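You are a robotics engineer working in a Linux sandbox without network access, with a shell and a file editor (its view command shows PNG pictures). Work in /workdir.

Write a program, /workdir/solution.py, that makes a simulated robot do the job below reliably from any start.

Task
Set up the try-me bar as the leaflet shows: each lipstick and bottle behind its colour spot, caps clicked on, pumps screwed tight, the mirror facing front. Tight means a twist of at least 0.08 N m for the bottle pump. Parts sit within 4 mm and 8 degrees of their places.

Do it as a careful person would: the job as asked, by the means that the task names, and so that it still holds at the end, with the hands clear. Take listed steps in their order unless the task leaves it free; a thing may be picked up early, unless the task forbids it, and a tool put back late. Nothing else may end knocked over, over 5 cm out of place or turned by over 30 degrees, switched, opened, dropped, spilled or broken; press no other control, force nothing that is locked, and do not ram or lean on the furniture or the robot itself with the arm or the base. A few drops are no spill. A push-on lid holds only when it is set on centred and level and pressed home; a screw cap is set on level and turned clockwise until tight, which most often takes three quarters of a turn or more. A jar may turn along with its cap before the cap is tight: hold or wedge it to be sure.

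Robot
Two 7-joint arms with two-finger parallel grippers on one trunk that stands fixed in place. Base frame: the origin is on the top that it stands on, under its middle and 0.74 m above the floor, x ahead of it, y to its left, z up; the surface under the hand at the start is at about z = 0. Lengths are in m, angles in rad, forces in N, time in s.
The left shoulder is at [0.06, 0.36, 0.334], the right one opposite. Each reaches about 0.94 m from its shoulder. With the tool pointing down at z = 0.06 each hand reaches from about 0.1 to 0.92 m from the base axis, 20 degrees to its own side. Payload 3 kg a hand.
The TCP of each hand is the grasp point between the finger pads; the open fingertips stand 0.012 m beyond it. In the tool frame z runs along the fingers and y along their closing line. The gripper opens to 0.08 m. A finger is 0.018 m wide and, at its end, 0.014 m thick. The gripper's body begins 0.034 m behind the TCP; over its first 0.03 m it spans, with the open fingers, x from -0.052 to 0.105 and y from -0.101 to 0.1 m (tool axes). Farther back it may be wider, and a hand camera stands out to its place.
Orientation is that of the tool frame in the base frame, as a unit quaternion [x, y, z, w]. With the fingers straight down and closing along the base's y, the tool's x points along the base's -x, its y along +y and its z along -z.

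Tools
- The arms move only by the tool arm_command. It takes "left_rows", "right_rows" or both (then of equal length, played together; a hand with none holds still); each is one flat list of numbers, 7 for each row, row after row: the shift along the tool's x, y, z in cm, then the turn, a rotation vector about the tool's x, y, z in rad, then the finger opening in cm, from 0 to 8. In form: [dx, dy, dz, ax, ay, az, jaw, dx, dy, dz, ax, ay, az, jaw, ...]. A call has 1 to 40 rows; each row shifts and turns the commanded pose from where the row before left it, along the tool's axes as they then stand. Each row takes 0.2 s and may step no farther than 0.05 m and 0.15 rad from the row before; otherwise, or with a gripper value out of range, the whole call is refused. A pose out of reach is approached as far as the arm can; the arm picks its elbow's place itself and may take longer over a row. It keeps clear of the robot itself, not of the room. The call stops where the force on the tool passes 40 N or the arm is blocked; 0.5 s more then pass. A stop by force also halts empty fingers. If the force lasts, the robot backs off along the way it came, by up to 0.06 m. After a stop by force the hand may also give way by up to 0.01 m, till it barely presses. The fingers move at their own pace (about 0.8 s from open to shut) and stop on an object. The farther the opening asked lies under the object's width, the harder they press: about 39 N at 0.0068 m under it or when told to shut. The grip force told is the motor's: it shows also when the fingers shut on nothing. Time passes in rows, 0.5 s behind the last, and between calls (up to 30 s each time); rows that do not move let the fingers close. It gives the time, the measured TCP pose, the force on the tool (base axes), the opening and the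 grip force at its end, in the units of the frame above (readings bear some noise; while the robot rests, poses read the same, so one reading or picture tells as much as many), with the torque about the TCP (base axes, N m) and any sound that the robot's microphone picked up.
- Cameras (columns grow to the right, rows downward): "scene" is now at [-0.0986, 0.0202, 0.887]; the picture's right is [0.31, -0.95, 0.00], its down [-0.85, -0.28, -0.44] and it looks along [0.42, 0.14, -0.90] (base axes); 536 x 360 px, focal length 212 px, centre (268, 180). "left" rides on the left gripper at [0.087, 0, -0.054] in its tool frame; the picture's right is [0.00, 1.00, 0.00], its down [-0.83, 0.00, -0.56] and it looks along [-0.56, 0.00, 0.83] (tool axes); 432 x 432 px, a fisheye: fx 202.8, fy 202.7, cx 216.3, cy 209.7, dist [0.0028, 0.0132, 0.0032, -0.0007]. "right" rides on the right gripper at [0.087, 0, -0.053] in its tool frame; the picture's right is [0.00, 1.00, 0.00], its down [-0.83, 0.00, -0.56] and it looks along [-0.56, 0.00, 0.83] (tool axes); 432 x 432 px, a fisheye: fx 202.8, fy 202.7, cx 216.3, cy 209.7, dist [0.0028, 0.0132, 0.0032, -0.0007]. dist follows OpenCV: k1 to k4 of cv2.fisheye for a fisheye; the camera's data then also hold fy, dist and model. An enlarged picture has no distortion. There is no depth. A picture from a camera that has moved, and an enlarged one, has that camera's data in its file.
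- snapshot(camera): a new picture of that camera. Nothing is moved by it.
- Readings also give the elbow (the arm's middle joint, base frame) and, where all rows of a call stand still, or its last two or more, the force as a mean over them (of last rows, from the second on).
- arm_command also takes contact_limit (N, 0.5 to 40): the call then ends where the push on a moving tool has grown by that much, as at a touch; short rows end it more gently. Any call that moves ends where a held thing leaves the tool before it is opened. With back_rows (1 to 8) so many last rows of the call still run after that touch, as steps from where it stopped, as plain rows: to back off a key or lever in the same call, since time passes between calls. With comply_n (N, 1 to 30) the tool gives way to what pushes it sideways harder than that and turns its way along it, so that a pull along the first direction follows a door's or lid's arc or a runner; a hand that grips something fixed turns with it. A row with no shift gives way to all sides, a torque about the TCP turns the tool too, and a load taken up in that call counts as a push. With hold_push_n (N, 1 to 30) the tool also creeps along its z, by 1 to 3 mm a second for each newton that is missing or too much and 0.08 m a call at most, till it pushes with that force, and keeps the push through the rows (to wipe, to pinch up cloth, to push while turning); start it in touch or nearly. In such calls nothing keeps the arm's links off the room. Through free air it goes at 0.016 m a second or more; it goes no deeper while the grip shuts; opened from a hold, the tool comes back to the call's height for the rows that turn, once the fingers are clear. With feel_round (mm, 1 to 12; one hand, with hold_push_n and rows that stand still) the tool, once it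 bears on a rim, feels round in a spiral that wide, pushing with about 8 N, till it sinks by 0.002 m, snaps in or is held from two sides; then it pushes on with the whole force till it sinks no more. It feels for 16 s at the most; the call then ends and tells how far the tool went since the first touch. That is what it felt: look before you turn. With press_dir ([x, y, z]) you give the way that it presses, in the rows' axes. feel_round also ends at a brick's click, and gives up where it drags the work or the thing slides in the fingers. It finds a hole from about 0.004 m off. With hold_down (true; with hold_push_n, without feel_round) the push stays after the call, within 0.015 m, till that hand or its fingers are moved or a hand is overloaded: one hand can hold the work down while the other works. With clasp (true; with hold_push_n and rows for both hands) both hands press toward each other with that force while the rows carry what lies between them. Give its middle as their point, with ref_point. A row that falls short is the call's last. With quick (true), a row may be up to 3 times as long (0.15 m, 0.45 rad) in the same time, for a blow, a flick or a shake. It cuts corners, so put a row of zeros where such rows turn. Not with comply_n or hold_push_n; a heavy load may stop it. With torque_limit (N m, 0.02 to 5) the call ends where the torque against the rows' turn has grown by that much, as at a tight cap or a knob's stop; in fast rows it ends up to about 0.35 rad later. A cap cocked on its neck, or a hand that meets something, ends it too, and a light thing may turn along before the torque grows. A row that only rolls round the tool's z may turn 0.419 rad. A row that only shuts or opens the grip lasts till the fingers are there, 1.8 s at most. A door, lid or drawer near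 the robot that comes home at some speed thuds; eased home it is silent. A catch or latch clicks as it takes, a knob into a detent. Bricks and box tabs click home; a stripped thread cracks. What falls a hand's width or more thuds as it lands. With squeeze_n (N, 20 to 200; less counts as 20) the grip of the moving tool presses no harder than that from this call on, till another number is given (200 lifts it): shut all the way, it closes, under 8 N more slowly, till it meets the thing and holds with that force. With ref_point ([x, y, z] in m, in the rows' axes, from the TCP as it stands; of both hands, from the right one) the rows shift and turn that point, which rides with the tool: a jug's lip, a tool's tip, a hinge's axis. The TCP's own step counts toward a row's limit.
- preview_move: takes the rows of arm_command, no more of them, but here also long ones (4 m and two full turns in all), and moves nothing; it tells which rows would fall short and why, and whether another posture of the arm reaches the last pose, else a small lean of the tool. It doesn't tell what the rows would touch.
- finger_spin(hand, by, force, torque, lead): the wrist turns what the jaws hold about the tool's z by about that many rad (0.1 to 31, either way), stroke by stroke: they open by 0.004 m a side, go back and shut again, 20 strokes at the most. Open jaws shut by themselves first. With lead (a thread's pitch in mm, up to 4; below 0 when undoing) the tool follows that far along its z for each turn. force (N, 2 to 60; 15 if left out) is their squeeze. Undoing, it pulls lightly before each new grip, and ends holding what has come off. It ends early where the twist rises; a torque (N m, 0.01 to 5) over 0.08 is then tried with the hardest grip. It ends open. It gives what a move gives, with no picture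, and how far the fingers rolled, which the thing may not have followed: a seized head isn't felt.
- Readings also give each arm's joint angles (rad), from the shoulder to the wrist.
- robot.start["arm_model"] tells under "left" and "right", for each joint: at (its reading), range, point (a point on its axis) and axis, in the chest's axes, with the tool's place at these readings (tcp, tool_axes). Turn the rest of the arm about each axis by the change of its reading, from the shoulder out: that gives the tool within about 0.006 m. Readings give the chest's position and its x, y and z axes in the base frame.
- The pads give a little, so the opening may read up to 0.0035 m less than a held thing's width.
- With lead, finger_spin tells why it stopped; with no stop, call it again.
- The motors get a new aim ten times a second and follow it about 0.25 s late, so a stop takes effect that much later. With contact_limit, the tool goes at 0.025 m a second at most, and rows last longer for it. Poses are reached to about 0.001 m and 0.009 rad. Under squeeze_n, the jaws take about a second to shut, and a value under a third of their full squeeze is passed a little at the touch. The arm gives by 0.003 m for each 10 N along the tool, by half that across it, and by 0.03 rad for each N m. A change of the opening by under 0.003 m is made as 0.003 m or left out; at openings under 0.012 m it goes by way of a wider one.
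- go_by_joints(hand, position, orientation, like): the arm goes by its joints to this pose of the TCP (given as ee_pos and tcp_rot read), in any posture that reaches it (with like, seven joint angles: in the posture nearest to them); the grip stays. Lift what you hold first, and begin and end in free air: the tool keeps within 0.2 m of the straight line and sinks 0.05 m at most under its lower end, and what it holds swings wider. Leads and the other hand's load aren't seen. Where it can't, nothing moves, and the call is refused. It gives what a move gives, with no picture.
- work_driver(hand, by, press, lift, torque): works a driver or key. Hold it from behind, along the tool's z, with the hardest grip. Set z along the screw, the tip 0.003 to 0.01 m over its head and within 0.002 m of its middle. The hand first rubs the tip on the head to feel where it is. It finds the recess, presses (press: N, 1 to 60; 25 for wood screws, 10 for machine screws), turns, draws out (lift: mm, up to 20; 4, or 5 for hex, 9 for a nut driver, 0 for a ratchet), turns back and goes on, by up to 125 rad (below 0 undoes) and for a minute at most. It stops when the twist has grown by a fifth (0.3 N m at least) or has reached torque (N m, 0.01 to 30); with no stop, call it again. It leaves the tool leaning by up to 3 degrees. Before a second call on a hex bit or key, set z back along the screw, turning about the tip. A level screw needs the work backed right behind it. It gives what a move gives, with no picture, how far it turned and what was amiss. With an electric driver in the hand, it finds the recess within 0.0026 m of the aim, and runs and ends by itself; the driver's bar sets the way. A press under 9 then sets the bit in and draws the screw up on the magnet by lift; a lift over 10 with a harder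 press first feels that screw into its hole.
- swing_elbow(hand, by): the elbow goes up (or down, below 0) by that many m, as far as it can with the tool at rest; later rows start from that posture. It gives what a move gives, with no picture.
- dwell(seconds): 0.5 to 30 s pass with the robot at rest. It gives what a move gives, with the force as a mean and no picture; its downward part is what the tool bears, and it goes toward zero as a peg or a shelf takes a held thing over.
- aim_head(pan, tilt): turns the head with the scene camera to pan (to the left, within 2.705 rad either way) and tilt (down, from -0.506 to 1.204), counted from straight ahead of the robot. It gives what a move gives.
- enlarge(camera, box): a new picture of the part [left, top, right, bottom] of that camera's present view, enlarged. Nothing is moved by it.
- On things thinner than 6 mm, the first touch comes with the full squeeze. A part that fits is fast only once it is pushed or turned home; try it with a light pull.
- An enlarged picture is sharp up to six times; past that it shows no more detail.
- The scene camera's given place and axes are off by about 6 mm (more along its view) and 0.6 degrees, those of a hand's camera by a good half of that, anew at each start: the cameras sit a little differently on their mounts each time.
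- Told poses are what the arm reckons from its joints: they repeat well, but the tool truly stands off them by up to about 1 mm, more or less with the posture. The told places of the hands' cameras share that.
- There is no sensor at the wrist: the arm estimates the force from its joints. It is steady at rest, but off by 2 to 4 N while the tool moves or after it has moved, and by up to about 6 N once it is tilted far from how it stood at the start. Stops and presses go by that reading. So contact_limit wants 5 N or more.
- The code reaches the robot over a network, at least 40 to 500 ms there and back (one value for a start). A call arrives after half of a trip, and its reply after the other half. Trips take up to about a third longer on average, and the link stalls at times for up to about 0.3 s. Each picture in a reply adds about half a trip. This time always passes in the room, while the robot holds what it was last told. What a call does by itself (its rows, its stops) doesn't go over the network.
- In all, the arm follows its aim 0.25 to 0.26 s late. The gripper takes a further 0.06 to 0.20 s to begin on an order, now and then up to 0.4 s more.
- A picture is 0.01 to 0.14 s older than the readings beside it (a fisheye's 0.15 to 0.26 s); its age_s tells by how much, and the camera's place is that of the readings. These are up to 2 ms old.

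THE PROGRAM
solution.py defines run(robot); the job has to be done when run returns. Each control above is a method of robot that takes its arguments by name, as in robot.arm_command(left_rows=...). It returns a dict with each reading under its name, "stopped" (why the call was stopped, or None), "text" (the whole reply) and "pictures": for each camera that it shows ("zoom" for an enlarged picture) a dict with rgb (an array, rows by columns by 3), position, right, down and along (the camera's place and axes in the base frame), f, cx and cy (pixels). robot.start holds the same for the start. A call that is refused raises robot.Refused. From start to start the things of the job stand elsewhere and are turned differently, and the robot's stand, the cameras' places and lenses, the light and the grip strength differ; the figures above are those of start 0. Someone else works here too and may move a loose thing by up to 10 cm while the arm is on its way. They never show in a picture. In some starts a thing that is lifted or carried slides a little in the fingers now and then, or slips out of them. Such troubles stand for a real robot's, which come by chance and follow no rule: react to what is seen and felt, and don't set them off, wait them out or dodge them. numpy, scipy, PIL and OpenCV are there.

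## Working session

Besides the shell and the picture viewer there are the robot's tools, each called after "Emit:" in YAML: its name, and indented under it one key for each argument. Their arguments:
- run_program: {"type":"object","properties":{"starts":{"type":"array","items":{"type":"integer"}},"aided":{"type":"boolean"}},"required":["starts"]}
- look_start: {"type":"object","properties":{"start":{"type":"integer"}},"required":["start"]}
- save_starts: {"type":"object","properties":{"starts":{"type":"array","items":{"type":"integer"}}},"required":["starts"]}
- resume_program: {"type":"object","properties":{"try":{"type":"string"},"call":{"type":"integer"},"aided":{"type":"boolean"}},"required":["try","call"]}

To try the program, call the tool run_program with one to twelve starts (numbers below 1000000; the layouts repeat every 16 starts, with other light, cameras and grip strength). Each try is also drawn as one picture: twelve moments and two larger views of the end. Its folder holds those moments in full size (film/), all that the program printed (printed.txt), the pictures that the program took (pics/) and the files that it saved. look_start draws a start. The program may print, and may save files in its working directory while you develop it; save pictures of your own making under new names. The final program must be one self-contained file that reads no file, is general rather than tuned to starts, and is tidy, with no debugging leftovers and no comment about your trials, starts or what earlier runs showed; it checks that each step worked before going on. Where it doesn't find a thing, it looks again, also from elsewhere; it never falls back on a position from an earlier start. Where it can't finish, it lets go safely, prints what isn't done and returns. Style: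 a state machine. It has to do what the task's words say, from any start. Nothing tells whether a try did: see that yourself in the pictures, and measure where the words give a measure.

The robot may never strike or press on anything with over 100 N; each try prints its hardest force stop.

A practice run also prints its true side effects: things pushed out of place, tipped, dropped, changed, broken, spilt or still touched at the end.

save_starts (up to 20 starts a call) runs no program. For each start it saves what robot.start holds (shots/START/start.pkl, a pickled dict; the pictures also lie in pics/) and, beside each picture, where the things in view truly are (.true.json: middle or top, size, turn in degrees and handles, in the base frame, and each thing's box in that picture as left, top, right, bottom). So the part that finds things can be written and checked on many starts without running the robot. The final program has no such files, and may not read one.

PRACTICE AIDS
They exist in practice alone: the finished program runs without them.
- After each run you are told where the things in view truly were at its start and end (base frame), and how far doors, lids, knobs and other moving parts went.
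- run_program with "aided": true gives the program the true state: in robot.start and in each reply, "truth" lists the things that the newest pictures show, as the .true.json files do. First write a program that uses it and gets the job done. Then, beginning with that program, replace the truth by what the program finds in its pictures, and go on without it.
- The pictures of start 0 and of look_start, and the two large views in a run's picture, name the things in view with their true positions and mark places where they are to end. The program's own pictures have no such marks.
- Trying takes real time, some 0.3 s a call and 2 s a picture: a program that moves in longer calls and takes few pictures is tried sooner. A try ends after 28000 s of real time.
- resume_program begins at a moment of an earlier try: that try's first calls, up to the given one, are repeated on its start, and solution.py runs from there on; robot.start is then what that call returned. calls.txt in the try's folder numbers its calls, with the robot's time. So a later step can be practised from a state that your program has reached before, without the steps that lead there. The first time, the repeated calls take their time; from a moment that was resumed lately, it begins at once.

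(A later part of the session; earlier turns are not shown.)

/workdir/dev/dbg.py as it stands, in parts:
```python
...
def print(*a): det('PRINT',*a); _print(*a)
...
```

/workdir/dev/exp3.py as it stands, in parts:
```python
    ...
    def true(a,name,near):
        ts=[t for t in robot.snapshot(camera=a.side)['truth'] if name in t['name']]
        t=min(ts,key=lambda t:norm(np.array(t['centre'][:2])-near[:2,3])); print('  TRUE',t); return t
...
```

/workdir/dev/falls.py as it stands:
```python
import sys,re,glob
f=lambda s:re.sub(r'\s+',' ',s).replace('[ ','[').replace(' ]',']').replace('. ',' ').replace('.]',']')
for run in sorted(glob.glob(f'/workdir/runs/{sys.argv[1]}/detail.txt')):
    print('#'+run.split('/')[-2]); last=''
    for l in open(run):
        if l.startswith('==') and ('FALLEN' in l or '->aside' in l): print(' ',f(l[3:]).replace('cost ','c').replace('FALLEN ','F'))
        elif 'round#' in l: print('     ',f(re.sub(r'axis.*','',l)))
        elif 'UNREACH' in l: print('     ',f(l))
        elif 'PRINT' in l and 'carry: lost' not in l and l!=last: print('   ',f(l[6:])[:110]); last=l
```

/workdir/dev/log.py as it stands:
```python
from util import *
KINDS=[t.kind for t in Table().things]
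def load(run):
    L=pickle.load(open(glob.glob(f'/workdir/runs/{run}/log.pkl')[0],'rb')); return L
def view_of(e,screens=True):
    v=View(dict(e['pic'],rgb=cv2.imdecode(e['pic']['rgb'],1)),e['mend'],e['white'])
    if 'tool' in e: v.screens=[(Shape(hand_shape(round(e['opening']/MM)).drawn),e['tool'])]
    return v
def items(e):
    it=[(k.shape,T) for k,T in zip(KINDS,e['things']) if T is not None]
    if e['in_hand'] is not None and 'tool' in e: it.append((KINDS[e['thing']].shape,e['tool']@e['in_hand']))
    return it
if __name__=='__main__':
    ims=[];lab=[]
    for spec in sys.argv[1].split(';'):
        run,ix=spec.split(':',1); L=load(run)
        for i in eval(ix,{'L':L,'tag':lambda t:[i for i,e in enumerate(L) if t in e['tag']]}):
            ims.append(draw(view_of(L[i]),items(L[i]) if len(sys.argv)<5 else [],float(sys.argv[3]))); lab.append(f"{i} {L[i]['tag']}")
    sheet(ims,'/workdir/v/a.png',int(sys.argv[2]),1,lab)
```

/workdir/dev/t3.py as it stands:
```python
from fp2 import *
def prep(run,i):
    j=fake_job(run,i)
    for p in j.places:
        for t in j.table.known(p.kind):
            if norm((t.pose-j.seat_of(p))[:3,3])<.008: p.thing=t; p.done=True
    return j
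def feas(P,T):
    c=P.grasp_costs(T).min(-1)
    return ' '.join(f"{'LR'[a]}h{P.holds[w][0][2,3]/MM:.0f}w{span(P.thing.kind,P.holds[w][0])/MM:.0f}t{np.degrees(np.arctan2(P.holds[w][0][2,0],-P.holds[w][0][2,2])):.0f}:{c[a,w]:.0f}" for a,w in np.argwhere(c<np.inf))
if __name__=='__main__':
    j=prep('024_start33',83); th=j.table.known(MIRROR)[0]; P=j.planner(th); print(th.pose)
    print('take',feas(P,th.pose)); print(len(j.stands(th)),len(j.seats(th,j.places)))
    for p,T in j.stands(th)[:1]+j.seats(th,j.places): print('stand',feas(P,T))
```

```bash
cd /workdir; for f in runs/*/printed.txt; do if grep -q "^DROP" $f; then echo "# $(echo $f | cut -d/ -f2) :: $(tail -1 $f | cut -c1-110)"; grep "^DROP" $f | grep -v mirror | sed 's/  */ /g' | cut -c5-110; fi; done | awk 'NR<150'
```

```text
# 022_start16 :: 
 swab pot row 7 of 9 [('swab ', [0.547, -0.2, 0.018], 90)]
 pump row 6 of 8 [('bottl', [0.448, -0.152, 0.014], 93)]
 pump row 11 of 13 [('lipst', [0.248, -0.025, 0.021], 0), ('bottl', [0.225, -0.051, 0.014], 93)]
 cap row 2 of 4 [('lipst', [0.241, 0.038, 0.011], 90)]
# 022_start17 :: Not done: pump of the buff bottle, pump of the pecan bottle, petal lipstick, plum lipstick, cap of the ruby li
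 pump row 5 of 7 [('bottl', [0.278, -0.047, 0.044], 180)]
 pump row 11 of 13 [('bottl', [0.34, -0.018, 0.045], 96)]
 swab pot row 11 of 12 [('swab ', [0.418, -0.011, 0.051], 0)]
 petal lipstick row 4 of 6 [('petal', [0.354, 0.289, 0.01], 90)]
 cap row 6 of 8 [('lipst', [0.243, 0.065, 0.011], 90)]
 cap row 7 of 9 [('lipst', [0.271, 0.099, 0.011], 90)]
# 022_start18 :: Not done: pecan bottle, pump of the buff bottle, pump of the pecan bottle, swab pot, mirror, ruby lipstick, pe
 pump row 8 of 10 [('bottl', [0.4, 0.017, 0.046], 93)]
 swab pot row 5 of 7 [('swab ', [0.468, -0.228, 0.018], 90)]
 cap row 9 of 11 [('lipst', [0.242, -0.02, 0.011], 90)]
 cap row 9 of 11 [('lipst', [0.266, 0.028, 0.011], 90)]
# 022_start19 :: 
 pump row 9 of 11 [('bottl', [0.292, 0.033, 0.045], 91)]
 pump row 10 of 12 [('bottl', [0.36, -0.166, 0.014], 93)]
 swab pot row 5 of 7 [('swab ', [0.455, -0.101, 0.018], 90)]
# 022_start20 :: Not done: pump of the buff bottle, pump of the pecan bottle, swab pot, mirror, coral lipstick, petal lipstick,
 buff bottle row 2 of 4 []
 pump row 5 of 7 [('bottl', [0.317, -0.017, 0.037], 85)]
 pump row 11 of 13 [('bottl', [0.387, -0.109, 0.046], 94)]
 swab pot row 6 of 8 []
 swab pot row 6 of 8 [('swab ', [0.337, -0.238, 0.018], 90)]
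 ruby lipstick row 2 of 4 []
 plum lipstick row 9 of 11 [('plum ', [0.249, -0.023, 0.035], 0)]
 cap row 8 of 10 [('lipst', [0.243, 0.146, 0.011], 90)]
 cap row 10 of 12 [('lipst', [0.285, 0.149, 0.021], 0)]
# 022_start24 :: Not done: pump of the buff bottle, pump of the pecan bottle, swab pot, mirror, ruby lipstick, petal lipstick, 
 pump row 12 of 14 [('bottl', [0.373, 0.15, 0.046], 93)]
 plum lipstick row 6 of 8 [('plum ', [0.27, 0.158, 0.035], 0)]
 pump row 5 of 7 [('bottl', [0.469, -0.204, 0.014], 93)]
 swab pot row 5 of 7 [('plum ', [0.415, -0.24, 0.01], 90), ('swab ', [0.403, -0.144, 0.018], 90)]
 ruby lipstick row 5 of 7 [('ruby ', [0.457, 0.374, 0.035], 0)]
 cap row 10 of 11 [('lipst', [0.361, 0.05, 0.074], 0)]
# 022_start25 :: Not done: pump of the buff bottle, pump of the pecan bottle, swab pot, mirror, cap of the ruby lipstick
 pecan bottle row 11 of 13 [('pecan', [0.402, 0.008, 0.047], 0)]
 pump row 10 of 12 [('bottl', [0.39, -0.04, 0.076], 180)]
 swab pot row 11 of 13 [('swab ', [0.371, -0.213, 0.018], 90)]
 coral lipstick row 10 of 12 [('coral', [0.459, -0.22, 0.035], 0)]
 cap row 7 of 9 [('lipst', [0.233, 0.045, 0.021], 0)]
 cap row 3 of 5 [('lipst', [0.251, 0.03, 0.011], 90)]
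# 022_start30 :: 
 buff bottle row 6 of 8 [('buff ', [0.411, -0.214, 0.037], 0)]
 pump row 6 of 8 [('bottl', [0.388, 0.02, 0.06], 119)]
 swab pot row 4 of 6 [('swab ', [0.581, -0.206, 0.018], 90)]
 ruby lipstick row 10 of 12 [('ruby ', [0.327, 0.257, 0.01], 90), ('coral', [0.272, 0.276, 0.035], 0), ('p
# 024_start32 :: Not done: pump of the buff bottle, pump of the pecan bottle, swab pot
 swab pot row 8 swa.pot[ 539. -198. 18.]/90
 pump row 10 swa.pot[ 539. -205. 18.]/90 bot.pum[221. -76. 14.]/93
# 024_start34 :: Not done: pump of the buff bottle, pump of the pecan bottle
 pump row 4 bot.pum[ 325. -125. 27.]/118
 ruby lipstick row 2 
 cap row 5 lip.cap[235. 60. 11.]/90
 cap row 5 
# 024_start35 :: Not done: pump of the buff bottle, pump of the pecan bottle, mirror
 ruby lipstick row 5 tes.mir[427. 278. 3.]/90
 coral lipstick row 6 tes.mir[427. 278. 3.]/90
# 024_start36 :: Not done: pump of the buff bottle, pump of the pecan bottle, cap of the plum lipstick
 ruby lipstick row 2 rub.lip[352. 317. 10.]/90
 plum lipstick row 10 plu.lip[210. -3. 10.]/90
# 024_start38 :: Not done: pump of the buff bottle, pump of the pecan bottle
 buff bottle row 10 
 cap row 1 lip.cap[260. 21. 11.]/90
 cap row 5 lip.cap[264. 97. 11.]/90
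# 024_start39 :: Not done: pump of the buff bottle, pump of the pecan bottle
 pecan bottle row 1 
 pump row 10 bot.pum[ 337. -181. 46.]/93
 coral lipstick row 2 
 cap row 8 
# 024_start40 :: Not done: pump of the buff bottle, pump of the pecan bottle
 pecan bottle row 6 
 swab pot row 1 swa.pot[ 555. -223. 18.]/90
 pump row 1 
 cap row 5 lip.cap[210. -32. 11.]/90
# 024_start42 :: Not done: pump of the buff bottle, pump of the pecan bottle, mirror, ruby lipstick, petal lipstick, cap of the
 plum lipstick row 2 rub.lip[430. 264. 10.]/90 pet.lip[286. 233. 10.]/90 tes.mir[327. 309. 3.]/90
# 024_start43 :: carry: lost
 pecan bottle row 8 pec.bot[ 449. -115. 18.]/90
# 028_start48 :: Not done: buf, pec, pum, pum, swa, rub, cor, pet, plu, cap, cap, cap, cap
# 028_start49 :: Not done: buf, pec, pum, pum, swa, mir, rub, cor, pet, plu, cap, cap, cap, cap
# 028_start51 :: carry: lost
# 028_start53 :: Not done: buf, pec, pum, pum, swa, mir, rub, cor, pet, plu, cap, cap, cap, cap
# 028_start55 :: Not done: buf, pec, pum, pum, swa, rub, cor, pet, plu, cap, cap, cap, cap
# 028_start56 :: Not done: buf, pec, pum, pum, swa, rub, cor, pet, plu, cap, cap, cap, cap
# 028_start57 :: Not done: buf, pec, pum, pum, swa, rub, cor, pet, plu, cap, cap, cap, cap
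# 028_start59 :: Not done: buf, pec, pum, pum, swa, mir, rub, cor, pet, plu, cap, cap, cap, cap
# 028_start61 :: Not done: buf, pec, pum, pum, swa, mir, rub, cor, pet, plu, cap, cap, cap, cap
# 028_start63 :: Not done: buf, pec, pum, pum, swa, mir, rub, cor, pet, plu, cap, cap, cap, cap
# 030_start49 :: Not done: buf, pec, pum, pum, swa, rub, cor, pet, plu, cap, cap, cap, cap
# 030_start50 :: Not done: buf, pec, pum, pum, swa, rub, cor, pet, plu, cap, cap, cap, cap
# 030_start51 :: Not done: buf, pec, pum, pum, swa, rub, cor, pet, plu, cap, cap, cap, cap
# 030_start53 :: Not done: buf, pec, pum, pum, swa, rub, cor, pet, plu, cap, cap, cap, cap
# 030_start55 :: Not done: buf, pec, pum, pum, swa, rub, cor, pet, plu, cap, cap, cap, cap
# 030_start58 :: Not done: buf, pec, pum, pum, swa, rub, cor, pet, plu, cap, cap, cap, cap
# 030_start59 :: Not done: buf, pec, pum, pum, swa, rub, cor, pet, plu, cap, cap, cap, cap
# 030_start61 :: Not done: buf, pec, pum, pum, swa, rub, cor, pet, plu, cap, cap, cap, cap
# 030_start63 :: Not done: buf, pec, pum, pum, swa, mir, rub, cor, pet, plu, cap, cap, cap, cap
# 031_start64 :: Not done: pump of the buff bottle, pump of the pecan bottle, swab pot
 swab pot row 3 swa.pot[ 682. -122. 18.]/90
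 buff bottle row 3 swa.pot[ 682. -122. 18.]/90
 pump row 1 swa.pot[ 682. -122. 18.]/90
 cap row 4 swa.pot[ 682. -122. 18.]/90 lip.cap[260. 60. 11.]/90
# 031_start66 :: Not done: pump of the buff bottle, pump of the pecan bottle, swab pot, ruby lipstick, cap of the ruby lipstick
 swab pot row 10 swa.pot[478. 53. 18.]/90
 petal lipstick row 5 swa.pot[478. 53. 18.]/90
 ruby lipstick row 6 rub.lip[347. 163. 67.]/30 swa.pot[478. 53. 18.]/90
 cap row 6 rub.lip[336. 149. 42.]/90 swa.pot[478. 53. 18.]/90
# 031_start67 :: Not done: pump of the buff bottle, pump of the pecan bottle
 pump row 2 
 plum lipstick row 3 
 cap row 6 lip.cap[162. 150. 11.]/90
# 031_start69 :: Not done: pump of the buff bottle, pump of the pecan bottle, swab pot
 petal lipstick row 2 
 pecan bottle row 10 
 swab pot row 6 swa.pot[ 266. -310. 18.]/90
 plum lipstick row 2 plu.lip[268. 362. 10.]/90 swa.pot[ 266. -310. 18.]/90
# 031_start70 :: Not done: pump of the buff bottle, pump of the pecan bottle
 swab pot row 8 swa.pot[443. -31. 49.]/93
 petal lipstick row 1 
 cap row 3 lip.cap[252. 9. 11.]/90
# 031_start73 :: Not done: pump of the buff bottle, pump of the pecan bottle
 pecan bottle row 4 pec.bot[ 353. -249. 18.]/90
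 pump row 5 bot.pum[ 288. -182. 23.]/60
 cap row 8 lip.cap[172. 11. 11.]/90
# 031_start74 :: Not done: pump of the buff bottle, pump of the pecan bottle, plum lipstick, cap of the plum lipstick
 pump row 1 
 ruby lipstick row 4 
 plum lipstick row 3 plu.lip[167. 358. 10.]/90
# 031_start76 :: Not done: pump of the buff bottle, pump of the pecan bottle
 coral lipstick row 2 
 cap row 1 lip.cap[222. -11. 11.]/90
# 031_start79 :: Not done: buff bottle, pump of the buff bottle, pump of the pecan bottle, cap of the coral lipstick
 buff bottle row 3 buf.bot[ 567. -213. 18.]/90
 petal lipstick row 6 buf.bot[ 567. -213. 18.]/90
 cap row 10 buf.bot[ 567. -213. 18.]/90
```

```bash
cd /workdir; python3 dev/falls.py "031_start6[469]" | cut -c1-170; python3 dev/falls.py "031_start7[49]" | cut -c1-170; diff <(cat dev/old/src_031/p*.py) dev/old/final_032.py | grep -c '^[<>]'; cat dev/fplan.py dev/util.py; nproc
```

```text
#031_start64
  t=227.1 swab pot->aside right c17.3 h51 tilt-12 w36 at [608 -158] cpu 4.4 
    DROP swab pot row 3 swa.pot[682 -122 18]/90 
       round#47+4 swab pot lead [430 -114 16] like 0.13 at [411.3 -93.4 39.2] lean 123 
       round#51+5 swab pot lead [565 -569 16] like 0.16 at [562.7 -617.6 29.2] lean 90 
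       round#56+3 swab pot lead [606 -157 39] like 0.00 
    examine: the swab pot is not in sight 
       round#72+4 swab pot lead [295 -64 52] like 0.07 at [282.1 -58.8 72.7] lean 148 
       round#76+3 swab pot lead [606 -157 39] like 0.00 
       round#91+4 swab pot lead [435 -84 22] like 0.20 at [411 -99.5 15.4] lean 92 
       round#95+2 swab pot lead [590 -84 4] like 0.00 
       round#97+3 swab pot lead [606 -157 39] like 0.00 
    DROP buff bottle row 3 swa.pot[682 -122 18]/90 
       round#116+4 swab pot lead [430 -84 34] like 0.18 at [410.8 -99.3 15.3] lean 93 
       round#120+4 swab pot lead [295 -49 40] like 0.09 at [282.1 -54.2 72.7] lean 149 
       round#124+3 swab pot lead [606 -157 39] like 0.00 
    DROP pump row 1 swa.pot[682 -122 18]/90 
       round#157+4 swab pot lead [425 -114 4] like 0.00 at [416.3 -93.5 11.1] lean 90 
       round#161+4 swab pot lead [295 10 46] like 0.14 at [314.4 -3.3 46.8] lean 136 
       round#165+3 swab pot lead [606 -157 39] like 0.00 
    choose: the swab pot is not in sight, or not in reach 
       round#189+4 swab pot lead [410 -114 4] like 0.00 at [415.5 -92.4 8.7] lean 108 
       round#193+4 swab pot lead [285 -99 22] like 0.00 at [298.9 -86.7 25.1] lean 166 
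       round#197+3 swab pot lead [606 -157 39] like 0.00 
    DROP cap row 4 swa.pot[682 -122 18]/90 lip.cap[260 60 11]/90 
       round#279+4 cap lead [265 75 16] like 0.52 at [260.5 58 10.5] lean 90 
  t=2094.5 cap->roll left c21.5 h20 tilt-5 w20 at [264 78] cpu 16.8 F90 lean 0/0 to [244 82 10] 
       round#285+4 cap lead [240 61 10] like 0.46 at [262.9 57.7 10.5] lean 90 
  t=2160.1 cap->roll left c24.0 h20 tilt25 w20 at [267 78] cpu 16.9 F90 lean 0/0 to [247 81 10] 
       round#291+4 cap lead [243 61 10] like 0.47 at [240.5 61.8 10.5] lean 90 
  t=2226.9 cap->roll left c16.4 h20 tilt-5 w20 at [244 82] cpu 20.7 F90 lean 0/0 to [224 85 10] 
       round#297+4 cap lead [220 65 10] like 0.49 at [224.7 64.8 10.5] lean 90 
  t=2305.2 cap->cap of the plum lipstick left c58.5 h16 tilt-58 w20 at [228 85] cpu 7.2 F90 lean 32/58 to [333 -61 52] 
    carry: the left hand has lost what it held 
       round#317+4 cap lead [260 70 16] like 0.48 at [249.9 57.2 10.5] lean 90 
  t=2460.5 cap->roll left c17.4 h20 tilt15 w20 at [260 75] cpu 14.5 F90 lean 0/0 to [243 85 10] 
       round#323+4 cap lead [232 67 10] like 0.65 at [247.2 58.9 8.6] lean 92 
  t=2537.8 cap->roll left c19.3 h20 tilt14 w20 at [257 77] cpu 15.0 F92 lean 0/0 to [240 86 9] 
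       round#329+4 cap lead [229 68 8] like 0.53 at [237.8 64.5 10.5] lean 90 
  t=2627.0 cap->cap of the plum lipstick left c57.0 h32 tilt-58 w20 at [248 82] cpu 6.7 F90 lean 32/58 to [333 -61 52] 
    Not done: pump of the buff bottle, pump of the pecan bottle, swab pot 
#031_start66
       round#25+4 ruby lipstick lead [365 220 58] like 0.64 at [368 223.1 35.5] lean 0 
  t=293.6 swab pot->aside left c15.9 h51 tilt-0 w36 at [510 -233] cpu 4.9 
    DROP swab pot row 10 swa.pot[478 53 18]/90 
       round#51+4 swab pot lead [430 -89 34] like 0.15 at [421.6 -72.9 49.8] lean 86 
       round#55+5 swab pot lead [475 80 28] like 0.60 at [478.5 53.6 18.1] lean 90 
       UNREACHABLE left [0.45 -0.68 1.43] rows 22 
       UNREACHABLE left [0.66 -1.27 -1.49] rows 12 
       UNREACHABLE left [0.45 -0.68 1.43] rows 17 
       UNREACHABLE left [0.66 -1.27 1.65] rows 10 
    choose: the swab pot is not in sight, or not in reach 
    DROP petal lipstick row 5 swa.pot[478 53 18]/90 
       UNREACHABLE right [0.4 0.82 -1.64] rows 17 
       UNREACHABLE right [0.71 1.26 -0.61] rows 10 
       UNREACHABLE right [0.4 0.82 -1.64] rows 24 
       UNREACHABLE right [0.71 1.26 2.53] rows 13 
    DROP ruby lipstick row 6 rub.lip[347 163 67]/30 swa.pot[478 53 18]/90 
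       round#173+4 ruby lipstick lead [350 170 40] like 0.60 at [336.2 148.3 42.6] lean 89 
  t=1525.3 cap->aside left c90.6 h32 tilt-0 w20 at [218 64] cpu 10.0 
    DROP cap row 6 rub.lip[336 149 42]/90 swa.pot[478 53 18]/90 
  t=1662.4 cap->aside left c88.2 h40 tilt24 w20 at [288 163] cpu 9.8 
    reach: the cap is not where it should be 
  t=1769.5 cap->aside left c88.4 h32 tilt24 w20 at [271 222] cpu 10.9 
       UNREACHABLE right [0.49 1.06 -1.89] rows 23 
       UNREACHABLE right [0.69 1.24 2.11] rows 12 
  t=1856.6 cap->aside right c94.1 h32 tilt-0 w20 at [194 139] cpu 8.0 
    choose: the ruby lipstick is not in sight, or not in reach 
    Not done: pump of the buff bottle, pump of the pecan bottle, swab pot, ruby lipstick, cap of the ruby lipstick
#031_start69
  t=153.0 ruby lipstick->aside left c2.5 h41 tilt-0 w20 at [362 248] cpu 0.8 
  t=208.0 petal lipstick->aside left c7.5 h41 tilt-0 w20 at [442 161] cpu 0.3 
    DROP petal lipstick row 2 
  t=315.0 petal lipstick->aside left c7.5 h41 tilt-0 w20 at [442 162] cpu 0.3 
    DROP pecan bottle row 10 
       round#65+4 pecan bottle lead [365 65 82] like 0.80 at [356.4 64.1 68.4] lean 0 
  t=494.4 pecan bottle->aside left c6.5 h54 tilt-0 w36 at [356 64] cpu 2.0 F0 lean 0/0 to [510 460 0] 
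       UNREACHABLE left [0.4 -0.69 1.39] rows 22 
       UNREACHABLE left [0.58 -1.31 -1.7] rows 12 
       UNREACHABLE left [0.4 -0.69 1.39] rows 17 
       UNREACHABLE left [0.58 -1.31 1.44] rows 10 
    DROP swab pot row 6 swa.pot[266 -310 18]/90 
       round#116+4 swab pot lead [235 -299 22] like 0.45 at [263.9 -309.6 18.1] lean 90 
    choose: the swab pot is not in sight, or not in reach 
    DROP plum lipstick row 2 plu.lip[268 362 10]/90 swa.pot[266 -310 18]/90 
       round#188+4 plum lipstick lead [280 375 4] like 0.65 at [268.2 361.5 10.2] lean 90 
  t=1471.5 plum lipstick->bed left c67.0 h31 tilt42 w20 at [287 391] cpu 6.8 F90 lean 48/48 to [438 499 10] 
       round#195+4 plum lipstick lead [420 530 9] like 0.67 at [417.9 530.1 9.6] lean 90 
  t=1544.8 plum lipstick->aside left c37.0 h31 tilt58 w20 at [436 500] cpu 1.8 F90 lean 32/58 to [420 530 0] 
    reach: the plum lipstick is not where it should be 
       round#213+4 plum lipstick lead [510 495 10] like 0.74 at [506.5 508.2 9.6] lean 90 
  t=1670.6 plum lipstick->aside left c37.1 h31 tilt58 w20 at [524 477] cpu 1.9 F90 lean 32/58 to [420 530 0] 
       UNREACHABLE right [0.5 1.17 -2.05] rows 20 
       UNREACHABLE right [0.66 1.27 0.86] rows 11 
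  t=1801.8 ruby lipstick->aside left c13.1 h41 tilt-0 w20 at [548 400] cpu 11.2 
  t=1917.0 coral lipstick->aside left c22.9 h41 tilt36 w20 at [216 281] cpu 10.9 
    Not done: pump of the buff bottle, pump of the pecan bottle, swab pot 
#031_start74
    carry: the right hand has lost what it held 
       round#47+4 buff bottle lead [420 -259 34] like 0.72 at [429 -238.6 18] lean 90 
  t=377.4 buff bottle->push right c56.4 h43 tilt-0 w36 at [423 -274] cpu 5.4 F90 lean 26/26 to [463 -281 18] 
       round#53+4 buff bottle lead [468 -244 18] like 0.69 at [469.3 -246.7 18] lean 90 
  t=437.0 buff bottle->bed left c65.0 h28 tilt90 w36 at [463 -282] cpu 4.1 F90 lean 0/0 to [500 359 18] 
       round#60+4 buff bottle lead [500 395 18] like 0.76 at [501.1 394.6 18] lean 90 
  t=518.5 buff bottle->aside left c33.6 h46 tilt58 w36 at [501 358] cpu 1.8 F90 lean 32/58 to [500 395 0] 
    DROP pump row 1 
    DROP mirror row 2 
       UNREACHABLE right [0.41 0.83 -1.53] rows 20 
       UNREACHABLE right [0.72 1.34 0.66] rows 11 
    DROP ruby lipstick row 4 
  t=1426.0 plum lipstick->aside left c19.4 h41 tilt48 w20 at [224 338] cpu 1.1 
    DROP plum lipstick row 3 plu.lip[167 358 10]/90 
       round#183+4 plum lipstick lead [195 350 4] like 0.73 at [165.9 358.2 9.6] lean 90 
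  t=1565.6 plum lipstick->bed right c102.7 h14 tilt-58 w20 at [200 349] cpu 7.4 F90 lean 32/32 to [311 310 10] 
       UNREACHABLE right [0.75 1.09 1.26] rows 17 
       UNREACHABLE right [0.72 1.24 0.85] rows 11 
    choose: the plum lipstick is not in sight, or not in reach 
    Not done: pump of the buff bottle, pump of the pecan bottle, plum lipstick, cap of the plum lipstick 
#031_start79
    DROP buff bottle row 3 buf.bot[567 -213 18]/90 
       round#41+3 buff bottle lead [545 -224 34] like 0.66 at [567.7 -212.6 18] lean 90 
  t=335.2 swab pot->aside right c91.5 h51 tilt-0 w36 at [411 -271] cpu 4.1 
    carry: the right hand has lost what it held 
       round#60+5 swab pot lead [555 -299 28] like 0.71 at [561.1 -326.4 18.1] lean 90 
  t=502.1 swab pot->bed right c80.5 h48 tilt-90 w36 at [553 -365] cpu 7.9 F90 lean 0/0 to [550 -350 18] 
       round#68+5 swab pot lead [550 -389 18] like 0.64 at [550.9 -391.4 18.1] lean 90 
  t=576.5 swab pot->aside right c52.9 h48 tilt58 w36 at [551 -352] cpu 3.1 F90 lean 32/58 to [200 -180 0] 
    choose: the buff bottle is not in sight, or not in reach 
       UNREACHABLE right [0.47 0.82 -0.06] rows 16 
       UNREACHABLE right [0.75 1.25 -0.6] rows 9 
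    DROP petal lipstick row 6 buf.bot[567 -213 18]/90 
       round#170+4 petal lipstick lead [320 155 34] like 0.57 at [319.7 149.3 67.5] lean 0 
  t=1481.1 petal lipstick->aside left c18.8 h41 tilt-0 w20 at [320 149] cpu 1.9 F0 lean 0/0 to [430 395 0] 
    reach: the cap is not where it should be 
    DROP cap row 10 buf.bot[567 -213 18]/90 
    carry: the left hand has lost what it held 
       round#249+4 cap lead [135 570 4] like 0.29 at [159.4 569.8 10.5] lean 90 
    examine: the cap is not in sight 
    choose: the cap is not in sight, or not in reach 
       round#310+4 cap lead [205 500 82] like 0.06 at [190.7 546.7 51.1] lean 119 
    verify: the coral lipstick is no longer in its place 
    Not done: buff bottle, pump of the buff bottle, pump of the pecan bottle, cap of the coral lipstick 
92
from fall import *
import util
def job_of(f):
    r=pickle.load(open(f,'rb')); n=f.split('/')[-1].split('_'); run=f'{n[0]}_start{int(n[1])}'
    j=Job.__new__(Job); j.table=Table()
    for t,T in zip(j.table.things,r): t.pose=T
    j.table.clutter=np.load(f'/workdir/runs/{run}/clutter.npy'); c=j.table.clutter; j.table.clutter=c[(c[:,1]<-.3)&(np.abs((c[:,2]/MM-27+.01)%15)<.02)]
    j.wall=upright(float(open(f'/workdir/runs/{run}/detail.txt').read().split(' wall ')[1][:5])); j.rig=fake_rig(j.wall)
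    util.spot_order=lambda v,b,k,s:k; j.steps=leaflet_steps(None,j.table.bar.pose)
    for p in j.places:
        for t in j.table.known(p.kind):
            if norm((t.pose-j.seat_of(p))[:3,3])<.008: p.thing=t; p.done=True
    return j,j.table.things[r[-1]]
def say(p):
    k=p.thing.kind; return f"{k.name[:3]}{'' if p.place.kind else (' ROLL',' PUSH')[p.place is PUSHED]+str(np.int32((p.goal-p.thing.pose)[:2,3]/MM)) if p.place in(ROLLED,PUSHED) else '_' if lean_of(p.goal)>1 else '*'}{p.arm.side[0].upper()}{p.cost:.0f} lean{lean_of(p.thing.pose@p.hold@DOWN)/DEG:.0f}/{lean_of(p.goal@p.hold@DOWN)/DEG:.0f} h{p.hold[2,3]/MM:.0f} w{p.width/MM:.0f}"
def one(f):
    j,th=job_of(f); t0=time.time()
    if th.pose is None or not th.fallen or th not in j.loose_things(): return
    places=[p for p in j.places if p.kind is th.kind and not p.thing]
    plans=next(filter(None,itertools.chain(j.righting_plans(th,places),(list(shifting_plans(j.rig.arms,j.relief(th),th)) for _ in [0]),(j.clearing_plans(th) for _ in [0]))),None)
    print(f[10:-4],round(lean_of(th.pose)/DEG),say(min(plans,key=lambda p:p.cost)) if plans else 'NONE',f'{time.time()-t0:.0f}s',flush=True)
if __name__=='__main__':
    import multiprocessing as mp
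    cv2.setNumThreads(1); print({k.name:len(holds(k)) for k in KINDS if k.grips})
    mp.Pool(2).map(one,sorted([f for a in sys.argv[1:] for f in glob.glob(f'cases/*{a}*.res')],key=lambda f:f.split('_')[-1]),1)
import os; os.environ["OMP_NUM_THREADS"]=os.environ["OPENBLAS_NUM_THREADS"]="1"
import pickle,sys,glob,numpy as np,cv2
sys.path.insert(0,'/workdir/dev'); from show import sheet
np.set_printoptions(precision=2,suppress=True,linewidth=160)
for _f in sorted(glob.glob('/workdir/src/p*.py')): exec(compile(open(_f).read(),_f,'exec'))
def draw(v,items,s=1):
    im=cv2.resize(np.uint8(v.rgb.clip(0,255)),None,fx=s,fy=s,interpolation=cv2.INTER_CUBIC)
    for sh,T in items:
        for u in v.outline(sh,T)[1]: cv2.circle(im,tuple(np.int32(((u+.5)*s-.5)*16)),10,(0,255,0),-1,cv2.LINE_AA,4)
    return im[::-1,::-1] if v.size[0]==432 else im
2
```

```bash
cd /workdir/dev; cat pl.py | head -40; timeout 560 python3 fp2.py "031*" "66#" "69#120" "74#187" "79#44" 2>&1 | tail -20
```

```text
from log import *
import types,time
def fake_arm(g):
    a=Arm.__new__(Arm); a.sign=g; a.side=['left','right'][g<0]; a.shoulder=np.array([.06,.36*g,.334]); a.column=limb(a.shoulder*(1,1,0),a.shoulder,190); a.doubts=[]; return a
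def fake_rig(wall):
    r=types.SimpleNamespace(arms=[fake_arm(1),fake_arm(-1)],wall=wall)
    for a in r.arms: a.rig=r
    return r
def fake_job(run,i=None):
    L=load(run); j=Job.__new__(Job); j.table=Table()
    e=L[i] if i is not None else next(e for e in L if e['tag'].startswith('approach'))
    for t,T in zip(j.table.things,e['things']): t.pose=T
    j.table.clutter=np.load(f'/workdir/runs/{run}/clutter.npy'); j.wall=upright(float(open(f'/workdir/runs/{run}/detail.txt').read().split(' wall ')[1][:5]))
    j.rig=fake_rig(j.wall); j.cleared=set()
    j.steps=leaflet_steps([view_of(e) for e in L if e['tag'].startswith('calibrate/bar_views')],j.table.bar.pose)
    return j
if __name__=='__main__':
    j=fake_job('018_start9',78); th=j.table.known(PUMP)[0]; rel=j.relief(th); arm=j.rig.arms[1]
    for hold,c in holds(PUMP):
        print(round(hold[2,3]/MM),round(lean_of(hold@DOWN)/DEG),[(round(yaw_of(s)/DEG),round(strain(arm,th.pose@s@hold),1),rel.crowding(th.pose@s@hold,.035)) for s in spins(PUMP) if strain(arm,th.pose@s@hold)<99])
66#60 swab pot:  bufR13 lean24/24 h60 w36| pumL9 lean0/0 h14 w25| pumL9 lean0/0 h14 w25| NONE 17s
69#120 swab pot:  NONE 6s
66#177 ruby lipstick:  cap*L90 lean0/0 h32 w20| cap*R94 lean0/0 h32 w20| cor*R100 lean0/0 h41 w20| NONE 27s
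79#44 buff bottle:  swa*R92 lean0/0 h51 w36| pecR3 lean0/0 h54 w36| NONE 14s
74#187 plum lipstick:  plu_R102 lean32/32 h14 w20| plu_L62 lean32/32 h31 w20| plu*L37 lean32/58 h31 w20| 19s
```

```bash
cd /workdir/dev; python3 log.py "031_start66:[56,58,174,176];031_start69:[117,119];031_start74:[184];031_start79:[41,43];031_start64:[56,96];031_start79:[250]" 4 0.7 x
```

```text
(no output)
```

View /workdir/v/a.png

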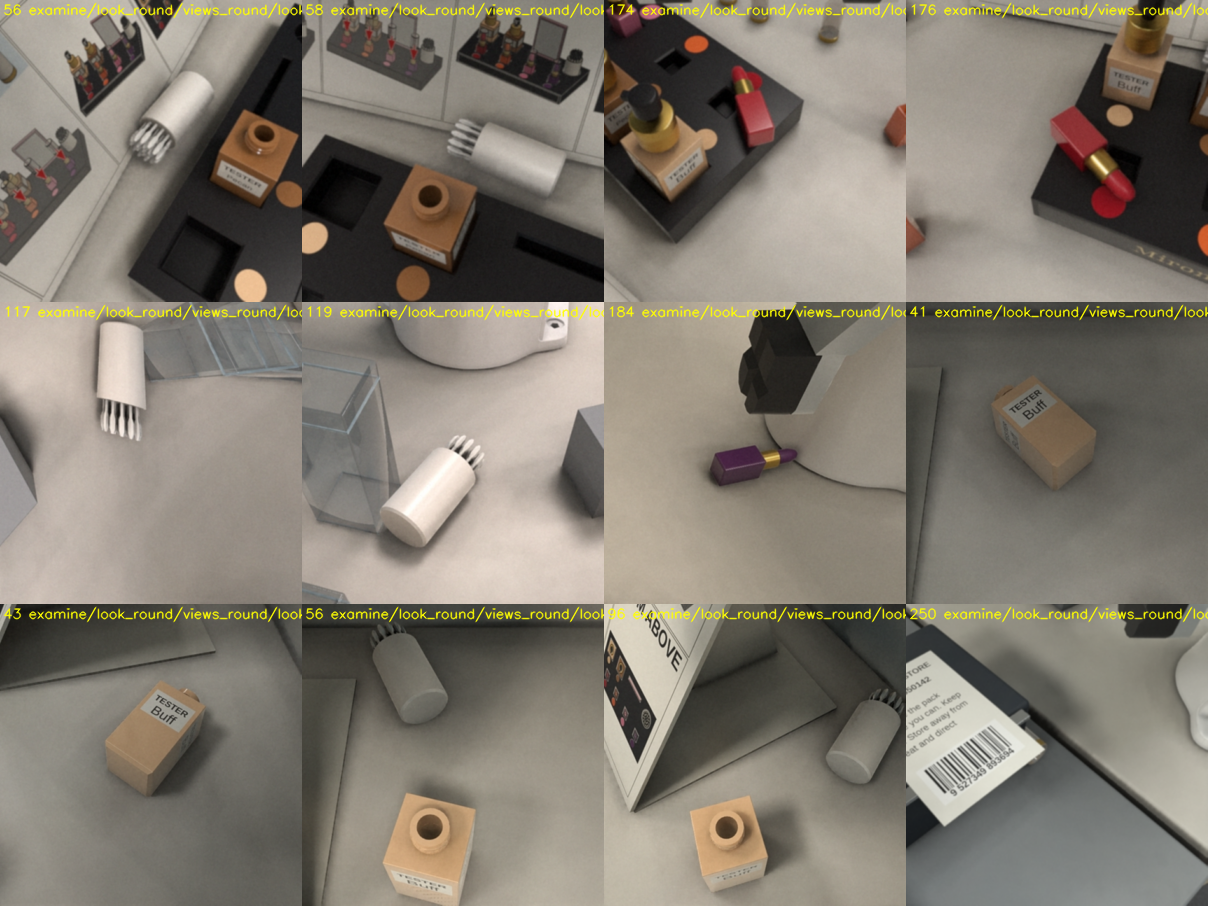

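```bash
cd /workdir/dev; cat mc.py mcv.py; tail -30 mc.out | cut -c1-150; wc -l mc.out; grep -c NONE mc.out
```

```text
# Monte Carlo: a thing falls somewhere near its way; does the planner get it up?
from fp2 import *
from sim import truth_job
def trial(a,only=False):
    s,seed=a; R=np.random.RandomState(seed); t0=time.time()
    j=fake_job(f'021_start{s}'); k=R.choice(14,p=np.array([1,1,1,1,1.5,2.5,1,1,1,1,.5,.5,.5,.5])/14)
    for p in j.places[:k]:
        ts=[t for t in j.loose_things() if t.kind is p.kind]
        if not ts: return
        p.thing=ts[0]; p.done=True; p.thing.pose=j.seat_of(p)
    p=j.places[k]; ts=[t for t in j.loose_things() if t.kind is p.kind]
    if not ts: return
    th=ts[0]; rel=j.relief(th); skin=th.kind.shape.skin(.003); T0=th.pose
    for _ in range(200):
        u=R.rand()*.7; c=(1-u)*T0[:2,3]+u*j.seat_of(p)[:2,3]+R.randn(2)*.05
        T=upright(*c,0,R.rand()*6.3)@pose((0,0,th.kind.width/2),(R.choice([-1,1])*np.pi/2,0,0))@pose(-th.kind.shape.middle)
        up=rel.sunk(apply(T,skin))[0]
        if up<.002: break
        if abs(up-.032)<.002 and rel.sunk(apply(T,[th.kind.shape.solids[0].middle]))[0]>0: T=raised(T,.032); break
    else: return
    th.pose=T; o=f'{s},{seed} {th.kind.name[:3]}{np.int32(apply(T,th.kind.shape.middle)/MM)}:'
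    if only: return j,th
    for _ in range(12):
        if not any(t.fallen for t in j.wanted(j.places)): break
        try: j.choose()
        except Setback as x: o+=' NONE'; break
        p=j.plan
        if p is None: break
        o+=' '+say(p).split(' lean')[0]
        if not p.place.kind: p.thing.moves+=1; p.thing.pose=p.goal
        else: p.place.thing=p.thing; p.place.done=True; p.thing.pose=j.seat_of(p.place)
    else: o+=' LONG'
    print(o,f'{time.time()-t0:.0f}s',flush=True); return j,th
if __name__=='__main__':
    import multiprocessing as mp
    cv2.setNumThreads(1); S=[0,3,5,6,7,9,11,12,13,14,15]
    def f(a): trial(a)
    mp.Pool(2).map(f,[(S[n%11],n) for n in eval(sys.argv[1])],1)
from mc import *
from t3 import feas
ims=[];lab=[]
for l in open(sys.argv[1]):
    if 'NONE' in l or 'LONG' in l:
        a=eval(l.split()[0]); j,th=trial(a,True); r=j.relief(th); im=cv2.cvtColor(np.uint8(255-(r.layers[...,0]>0)*60-r.layers[...,0].clip(0,.15)/.15*180),cv2.COLOR_GRAY2BGR)
        im[r.cells(apply(th.pose,th.kind.shape.skin(.001)))]=(255,0,0); c=r.cells(apply(th.pose,[th.kind.shape.middle])); x,y=int(c[0][0]),int(c[1][0])
        ims.append(np.ascontiguousarray(cv2.resize(im[x-80:x+80,y-80:y+80][::-1,::-1],None,fx=1.7,fy=1.7))); lab.append(l.split('[')[0])
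        print(l.split(':')[0],'take',feas(j.planner(th),th.pose)[:200])
sheet(ims,'/workdir/v/a.png',5,1,lab)
6,36 pet[332 260   9]: pet_R67 pet*L37 10s
9,38 swa[ 405 -209   18]: swa_L63 swa*L32 12s
11,39 mir[263 297   3]: mir_L88 mir*L48 7s
7,37 cap[ 236 -173   10]: cap_L67 cap*L37 32s
12,40 mir[429 326   3]: mir PUSH[ 3 -7]L74 mir_L90 mir*L33 10s
13,41 pum[353  20  44]: pum_L57 pumL29 8s
15,43 pec[ 351 -113   50]: pec_L68 pec*L41 6s
14,42 swa[ 493 -162   18]: swa ROLL[ -8 -18]R18 swa ROLL[ -8 -18]R15 swa*R58 19s
0,44 plu[220 279   9]: plu_R95 plu*L41 9s
5,46 pet[328  12  41]: pluR9 NONE 5s
6,47 pec[377 112  50]: pec*R49 2s
7,48 buf[ 357 -149   50]: buf*L52 2s
9,49 swa[ 464 -132   18]: NONE 6s
11,50 mir[473 333   3]: mir_L67 mir*L37 7s
12,51 cor[237 310   9]: cor PUSH[36 52]R48 cor_L66 cor*L40 17s
13,52 plu[282 243   9]: cap*R90 NONE 21s
3,45 cap[238  38  10]: cap ROLL[-18   6]L19 cap_L117 cap_L65 cap*L38 63s
15,54 mir[270  73  35]: mir_L69 mir*L39 9s
0,55 pec[300  -7  50]: pec*R61 2s
14,53 plu[374 191   9]: plu PUSH[39 -6]L66 plu PUSH[15 -2]L74 NONE 26s
5,57 pec[195 -33  18]: pec_L66 pec*L33 7s
3,56 cap[189 101  10]: cap_R65 cap*L38 27s
7,59 cap[156   0  10]: capR45 9s
6,58 swa[ 480 -134   18]: swa PUSH[-14  28]R27 swa_R66 swa*L31 23s
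11,61 plu[197 152   9]: plu_R68 plu*R39 10s
12,62 buf[349  -8  50]: buf*L36 2s
13,63 mir[250 126  35]: mir_L91 mir*L43 8s
14,64 swa[419 -10  50]: swa_L72 swa*L42 16s
9,60 swa[ 494 -290   18]: swa ROLL[-18  -8]R28 swa ROLL[-18  -8]R22 swa ROLL[-18  -8]R23 swa_R88 swa*R37 47s
15,65 pum[ 304 -103   44]: pum_L62 pumL35 8s
66 mc.out
9
```

```bash
cd /workdir/dev; timeout 570 python3 mc.py "range(66,130)" > mc2.out; cat mc.out mc2.out | grep -E "NONE|LONG" > none.out; wc -l mc2.out; cat none.out
```

```text
64 mc2.out
3,1 mir[401 275   2]: pet*R87 NONE 17s
12,7 pec[496 -52  18]: NONE 3s
15,10 pet[393 226   9]: pluR3 NONE 12s
5,24 cap[260  28  42]: capR10 NONE 8s
11,28 pet[318  81  41]: cap*L92 pluR3 NONE 7s
5,46 pet[328  12  41]: pluR9 NONE 5s
9,49 swa[ 464 -132   18]: NONE 6s
13,52 plu[282 243   9]: cap*R90 NONE 21s
14,53 plu[374 191   9]: plu PUSH[39 -6]L66 plu PUSH[15 -2]L74 NONE 26s
7,92 cap[ 309 -103   42]: capR83 capL94 capL6 NONE 30s
14,97 plu[339 234   9]: NONE 8s
15,98 pet[369 197   9]: pluR88 NONE 15s
5,101 mir[583 359   3]: NONE 4s
14,119 plu[448 241   9]: NONE 7s
```

```bash
cd /workdir/dev; sed -i '/t3 import/d; /feas(/d' mcv.py; python3 mcv.py none.out
```

```text
(no output)
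```

View /workdir/v/a.png

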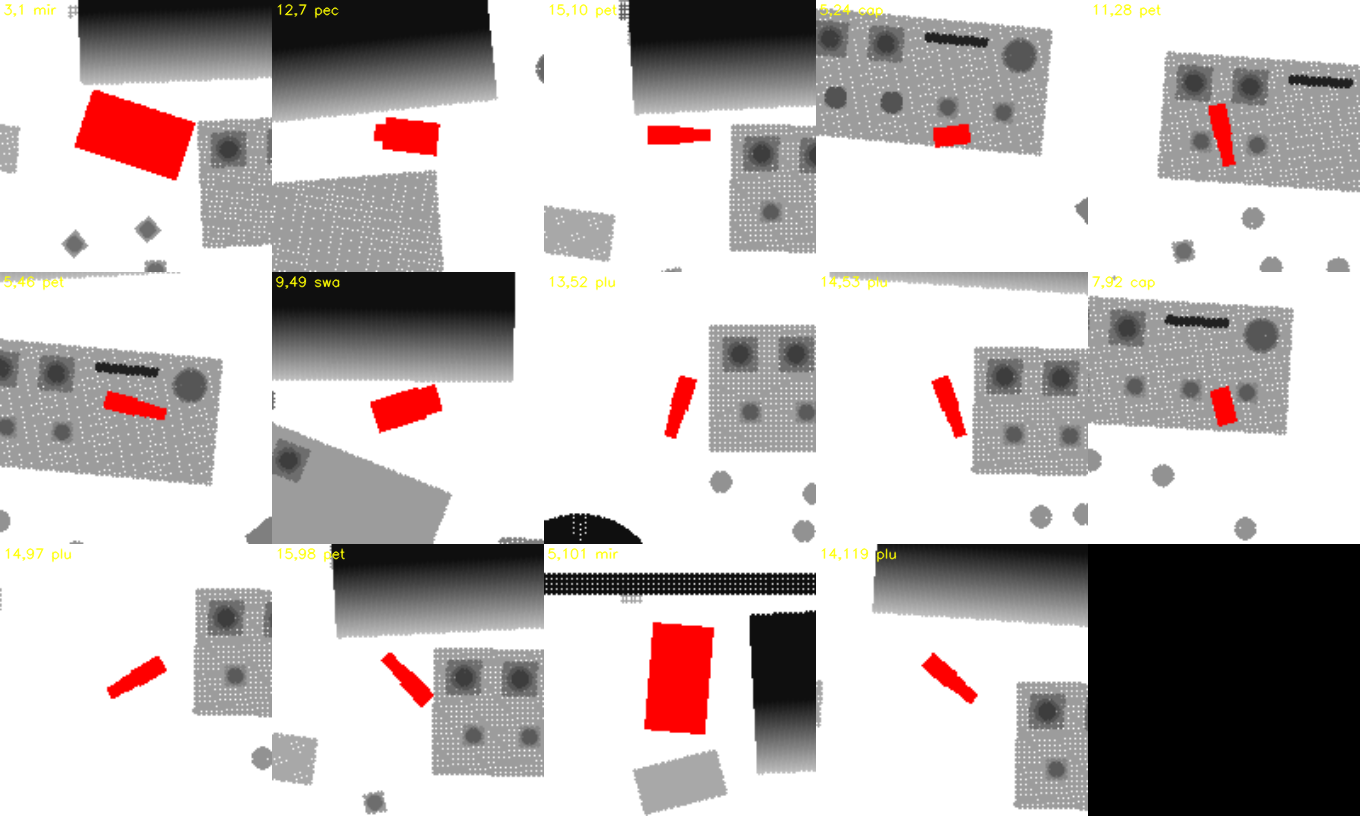

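```bash
cd /workdir; python3 - <<'E'
import json,glob
for f in glob.glob('shots/0/pics/*scene*.true.json'):
    d=json.load(open(f)); d=d if isinstance(d,list) else d.get('things',d)
    for t in d: print({k:v for k,v in t.items() if k in('name','centre','turn','tilt')})
    print(d[3])
E
```

```text
{'name': 'try-me bar', 'centre': [0.369, 0.036, 0.016], 'tilt': 0}
{'name': 'ruby tester lipstick', 'centre': [0.454, 0.269, 0.035], 'tilt': 0}
{'name': 'coral tester lipstick', 'centre': [0.334, 0.216, 0.035], 'tilt': 0}
{'name': 'petal tester lipstick', 'centre': [0.386, 0.258, 0.035], 'tilt': 0}
{'name': 'plum tester lipstick', 'centre': [0.253, 0.235, 0.035], 'tilt': 0}
{'name': 'buff tester bottle', 'centre': [0.543, -0.147, 0.037], 'tilt': 0}
{'name': 'pecan tester bottle', 'centre': [0.318, -0.178, 0.037], 'tilt': 0}
{'name': 'tester mirror', 'centre': [0.416, 0.469, 0.067], 'tilt': 3}
{'name': 'swab pot', 'centre': [0.607, -0.157, 0.039], 'tilt': 0}
{'name': 'bottle pump', 'centre': [0.185, -0.155, 0.052], 'tilt': 0}
{'name': 'bottle pump', 'centre': [0.224, -0.206, 0.052], 'tilt': 0}
{'name': 'mirror rest', 'centre': [0.413, 0.469, 0.011], 'tilt': 0}
{'name': 'try-me bar leaflet', 'centre': [0.589, 0.127, 0.133], 'tilt': 0}
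{'name': 'broad security case', 'centre': [0.445, -0.39, 0.038], 'tilt': 0}
{'name': 'petal tester lipstick', 'centre': [0.386, 0.258, 0.035], 'size': [0.02, 0.02, 0.07], 'yaw': -124.0, 'tilt': 0, 'foot_top_z': [0.0, 0.071], 'box': [247, 154, 253, 164]}
```

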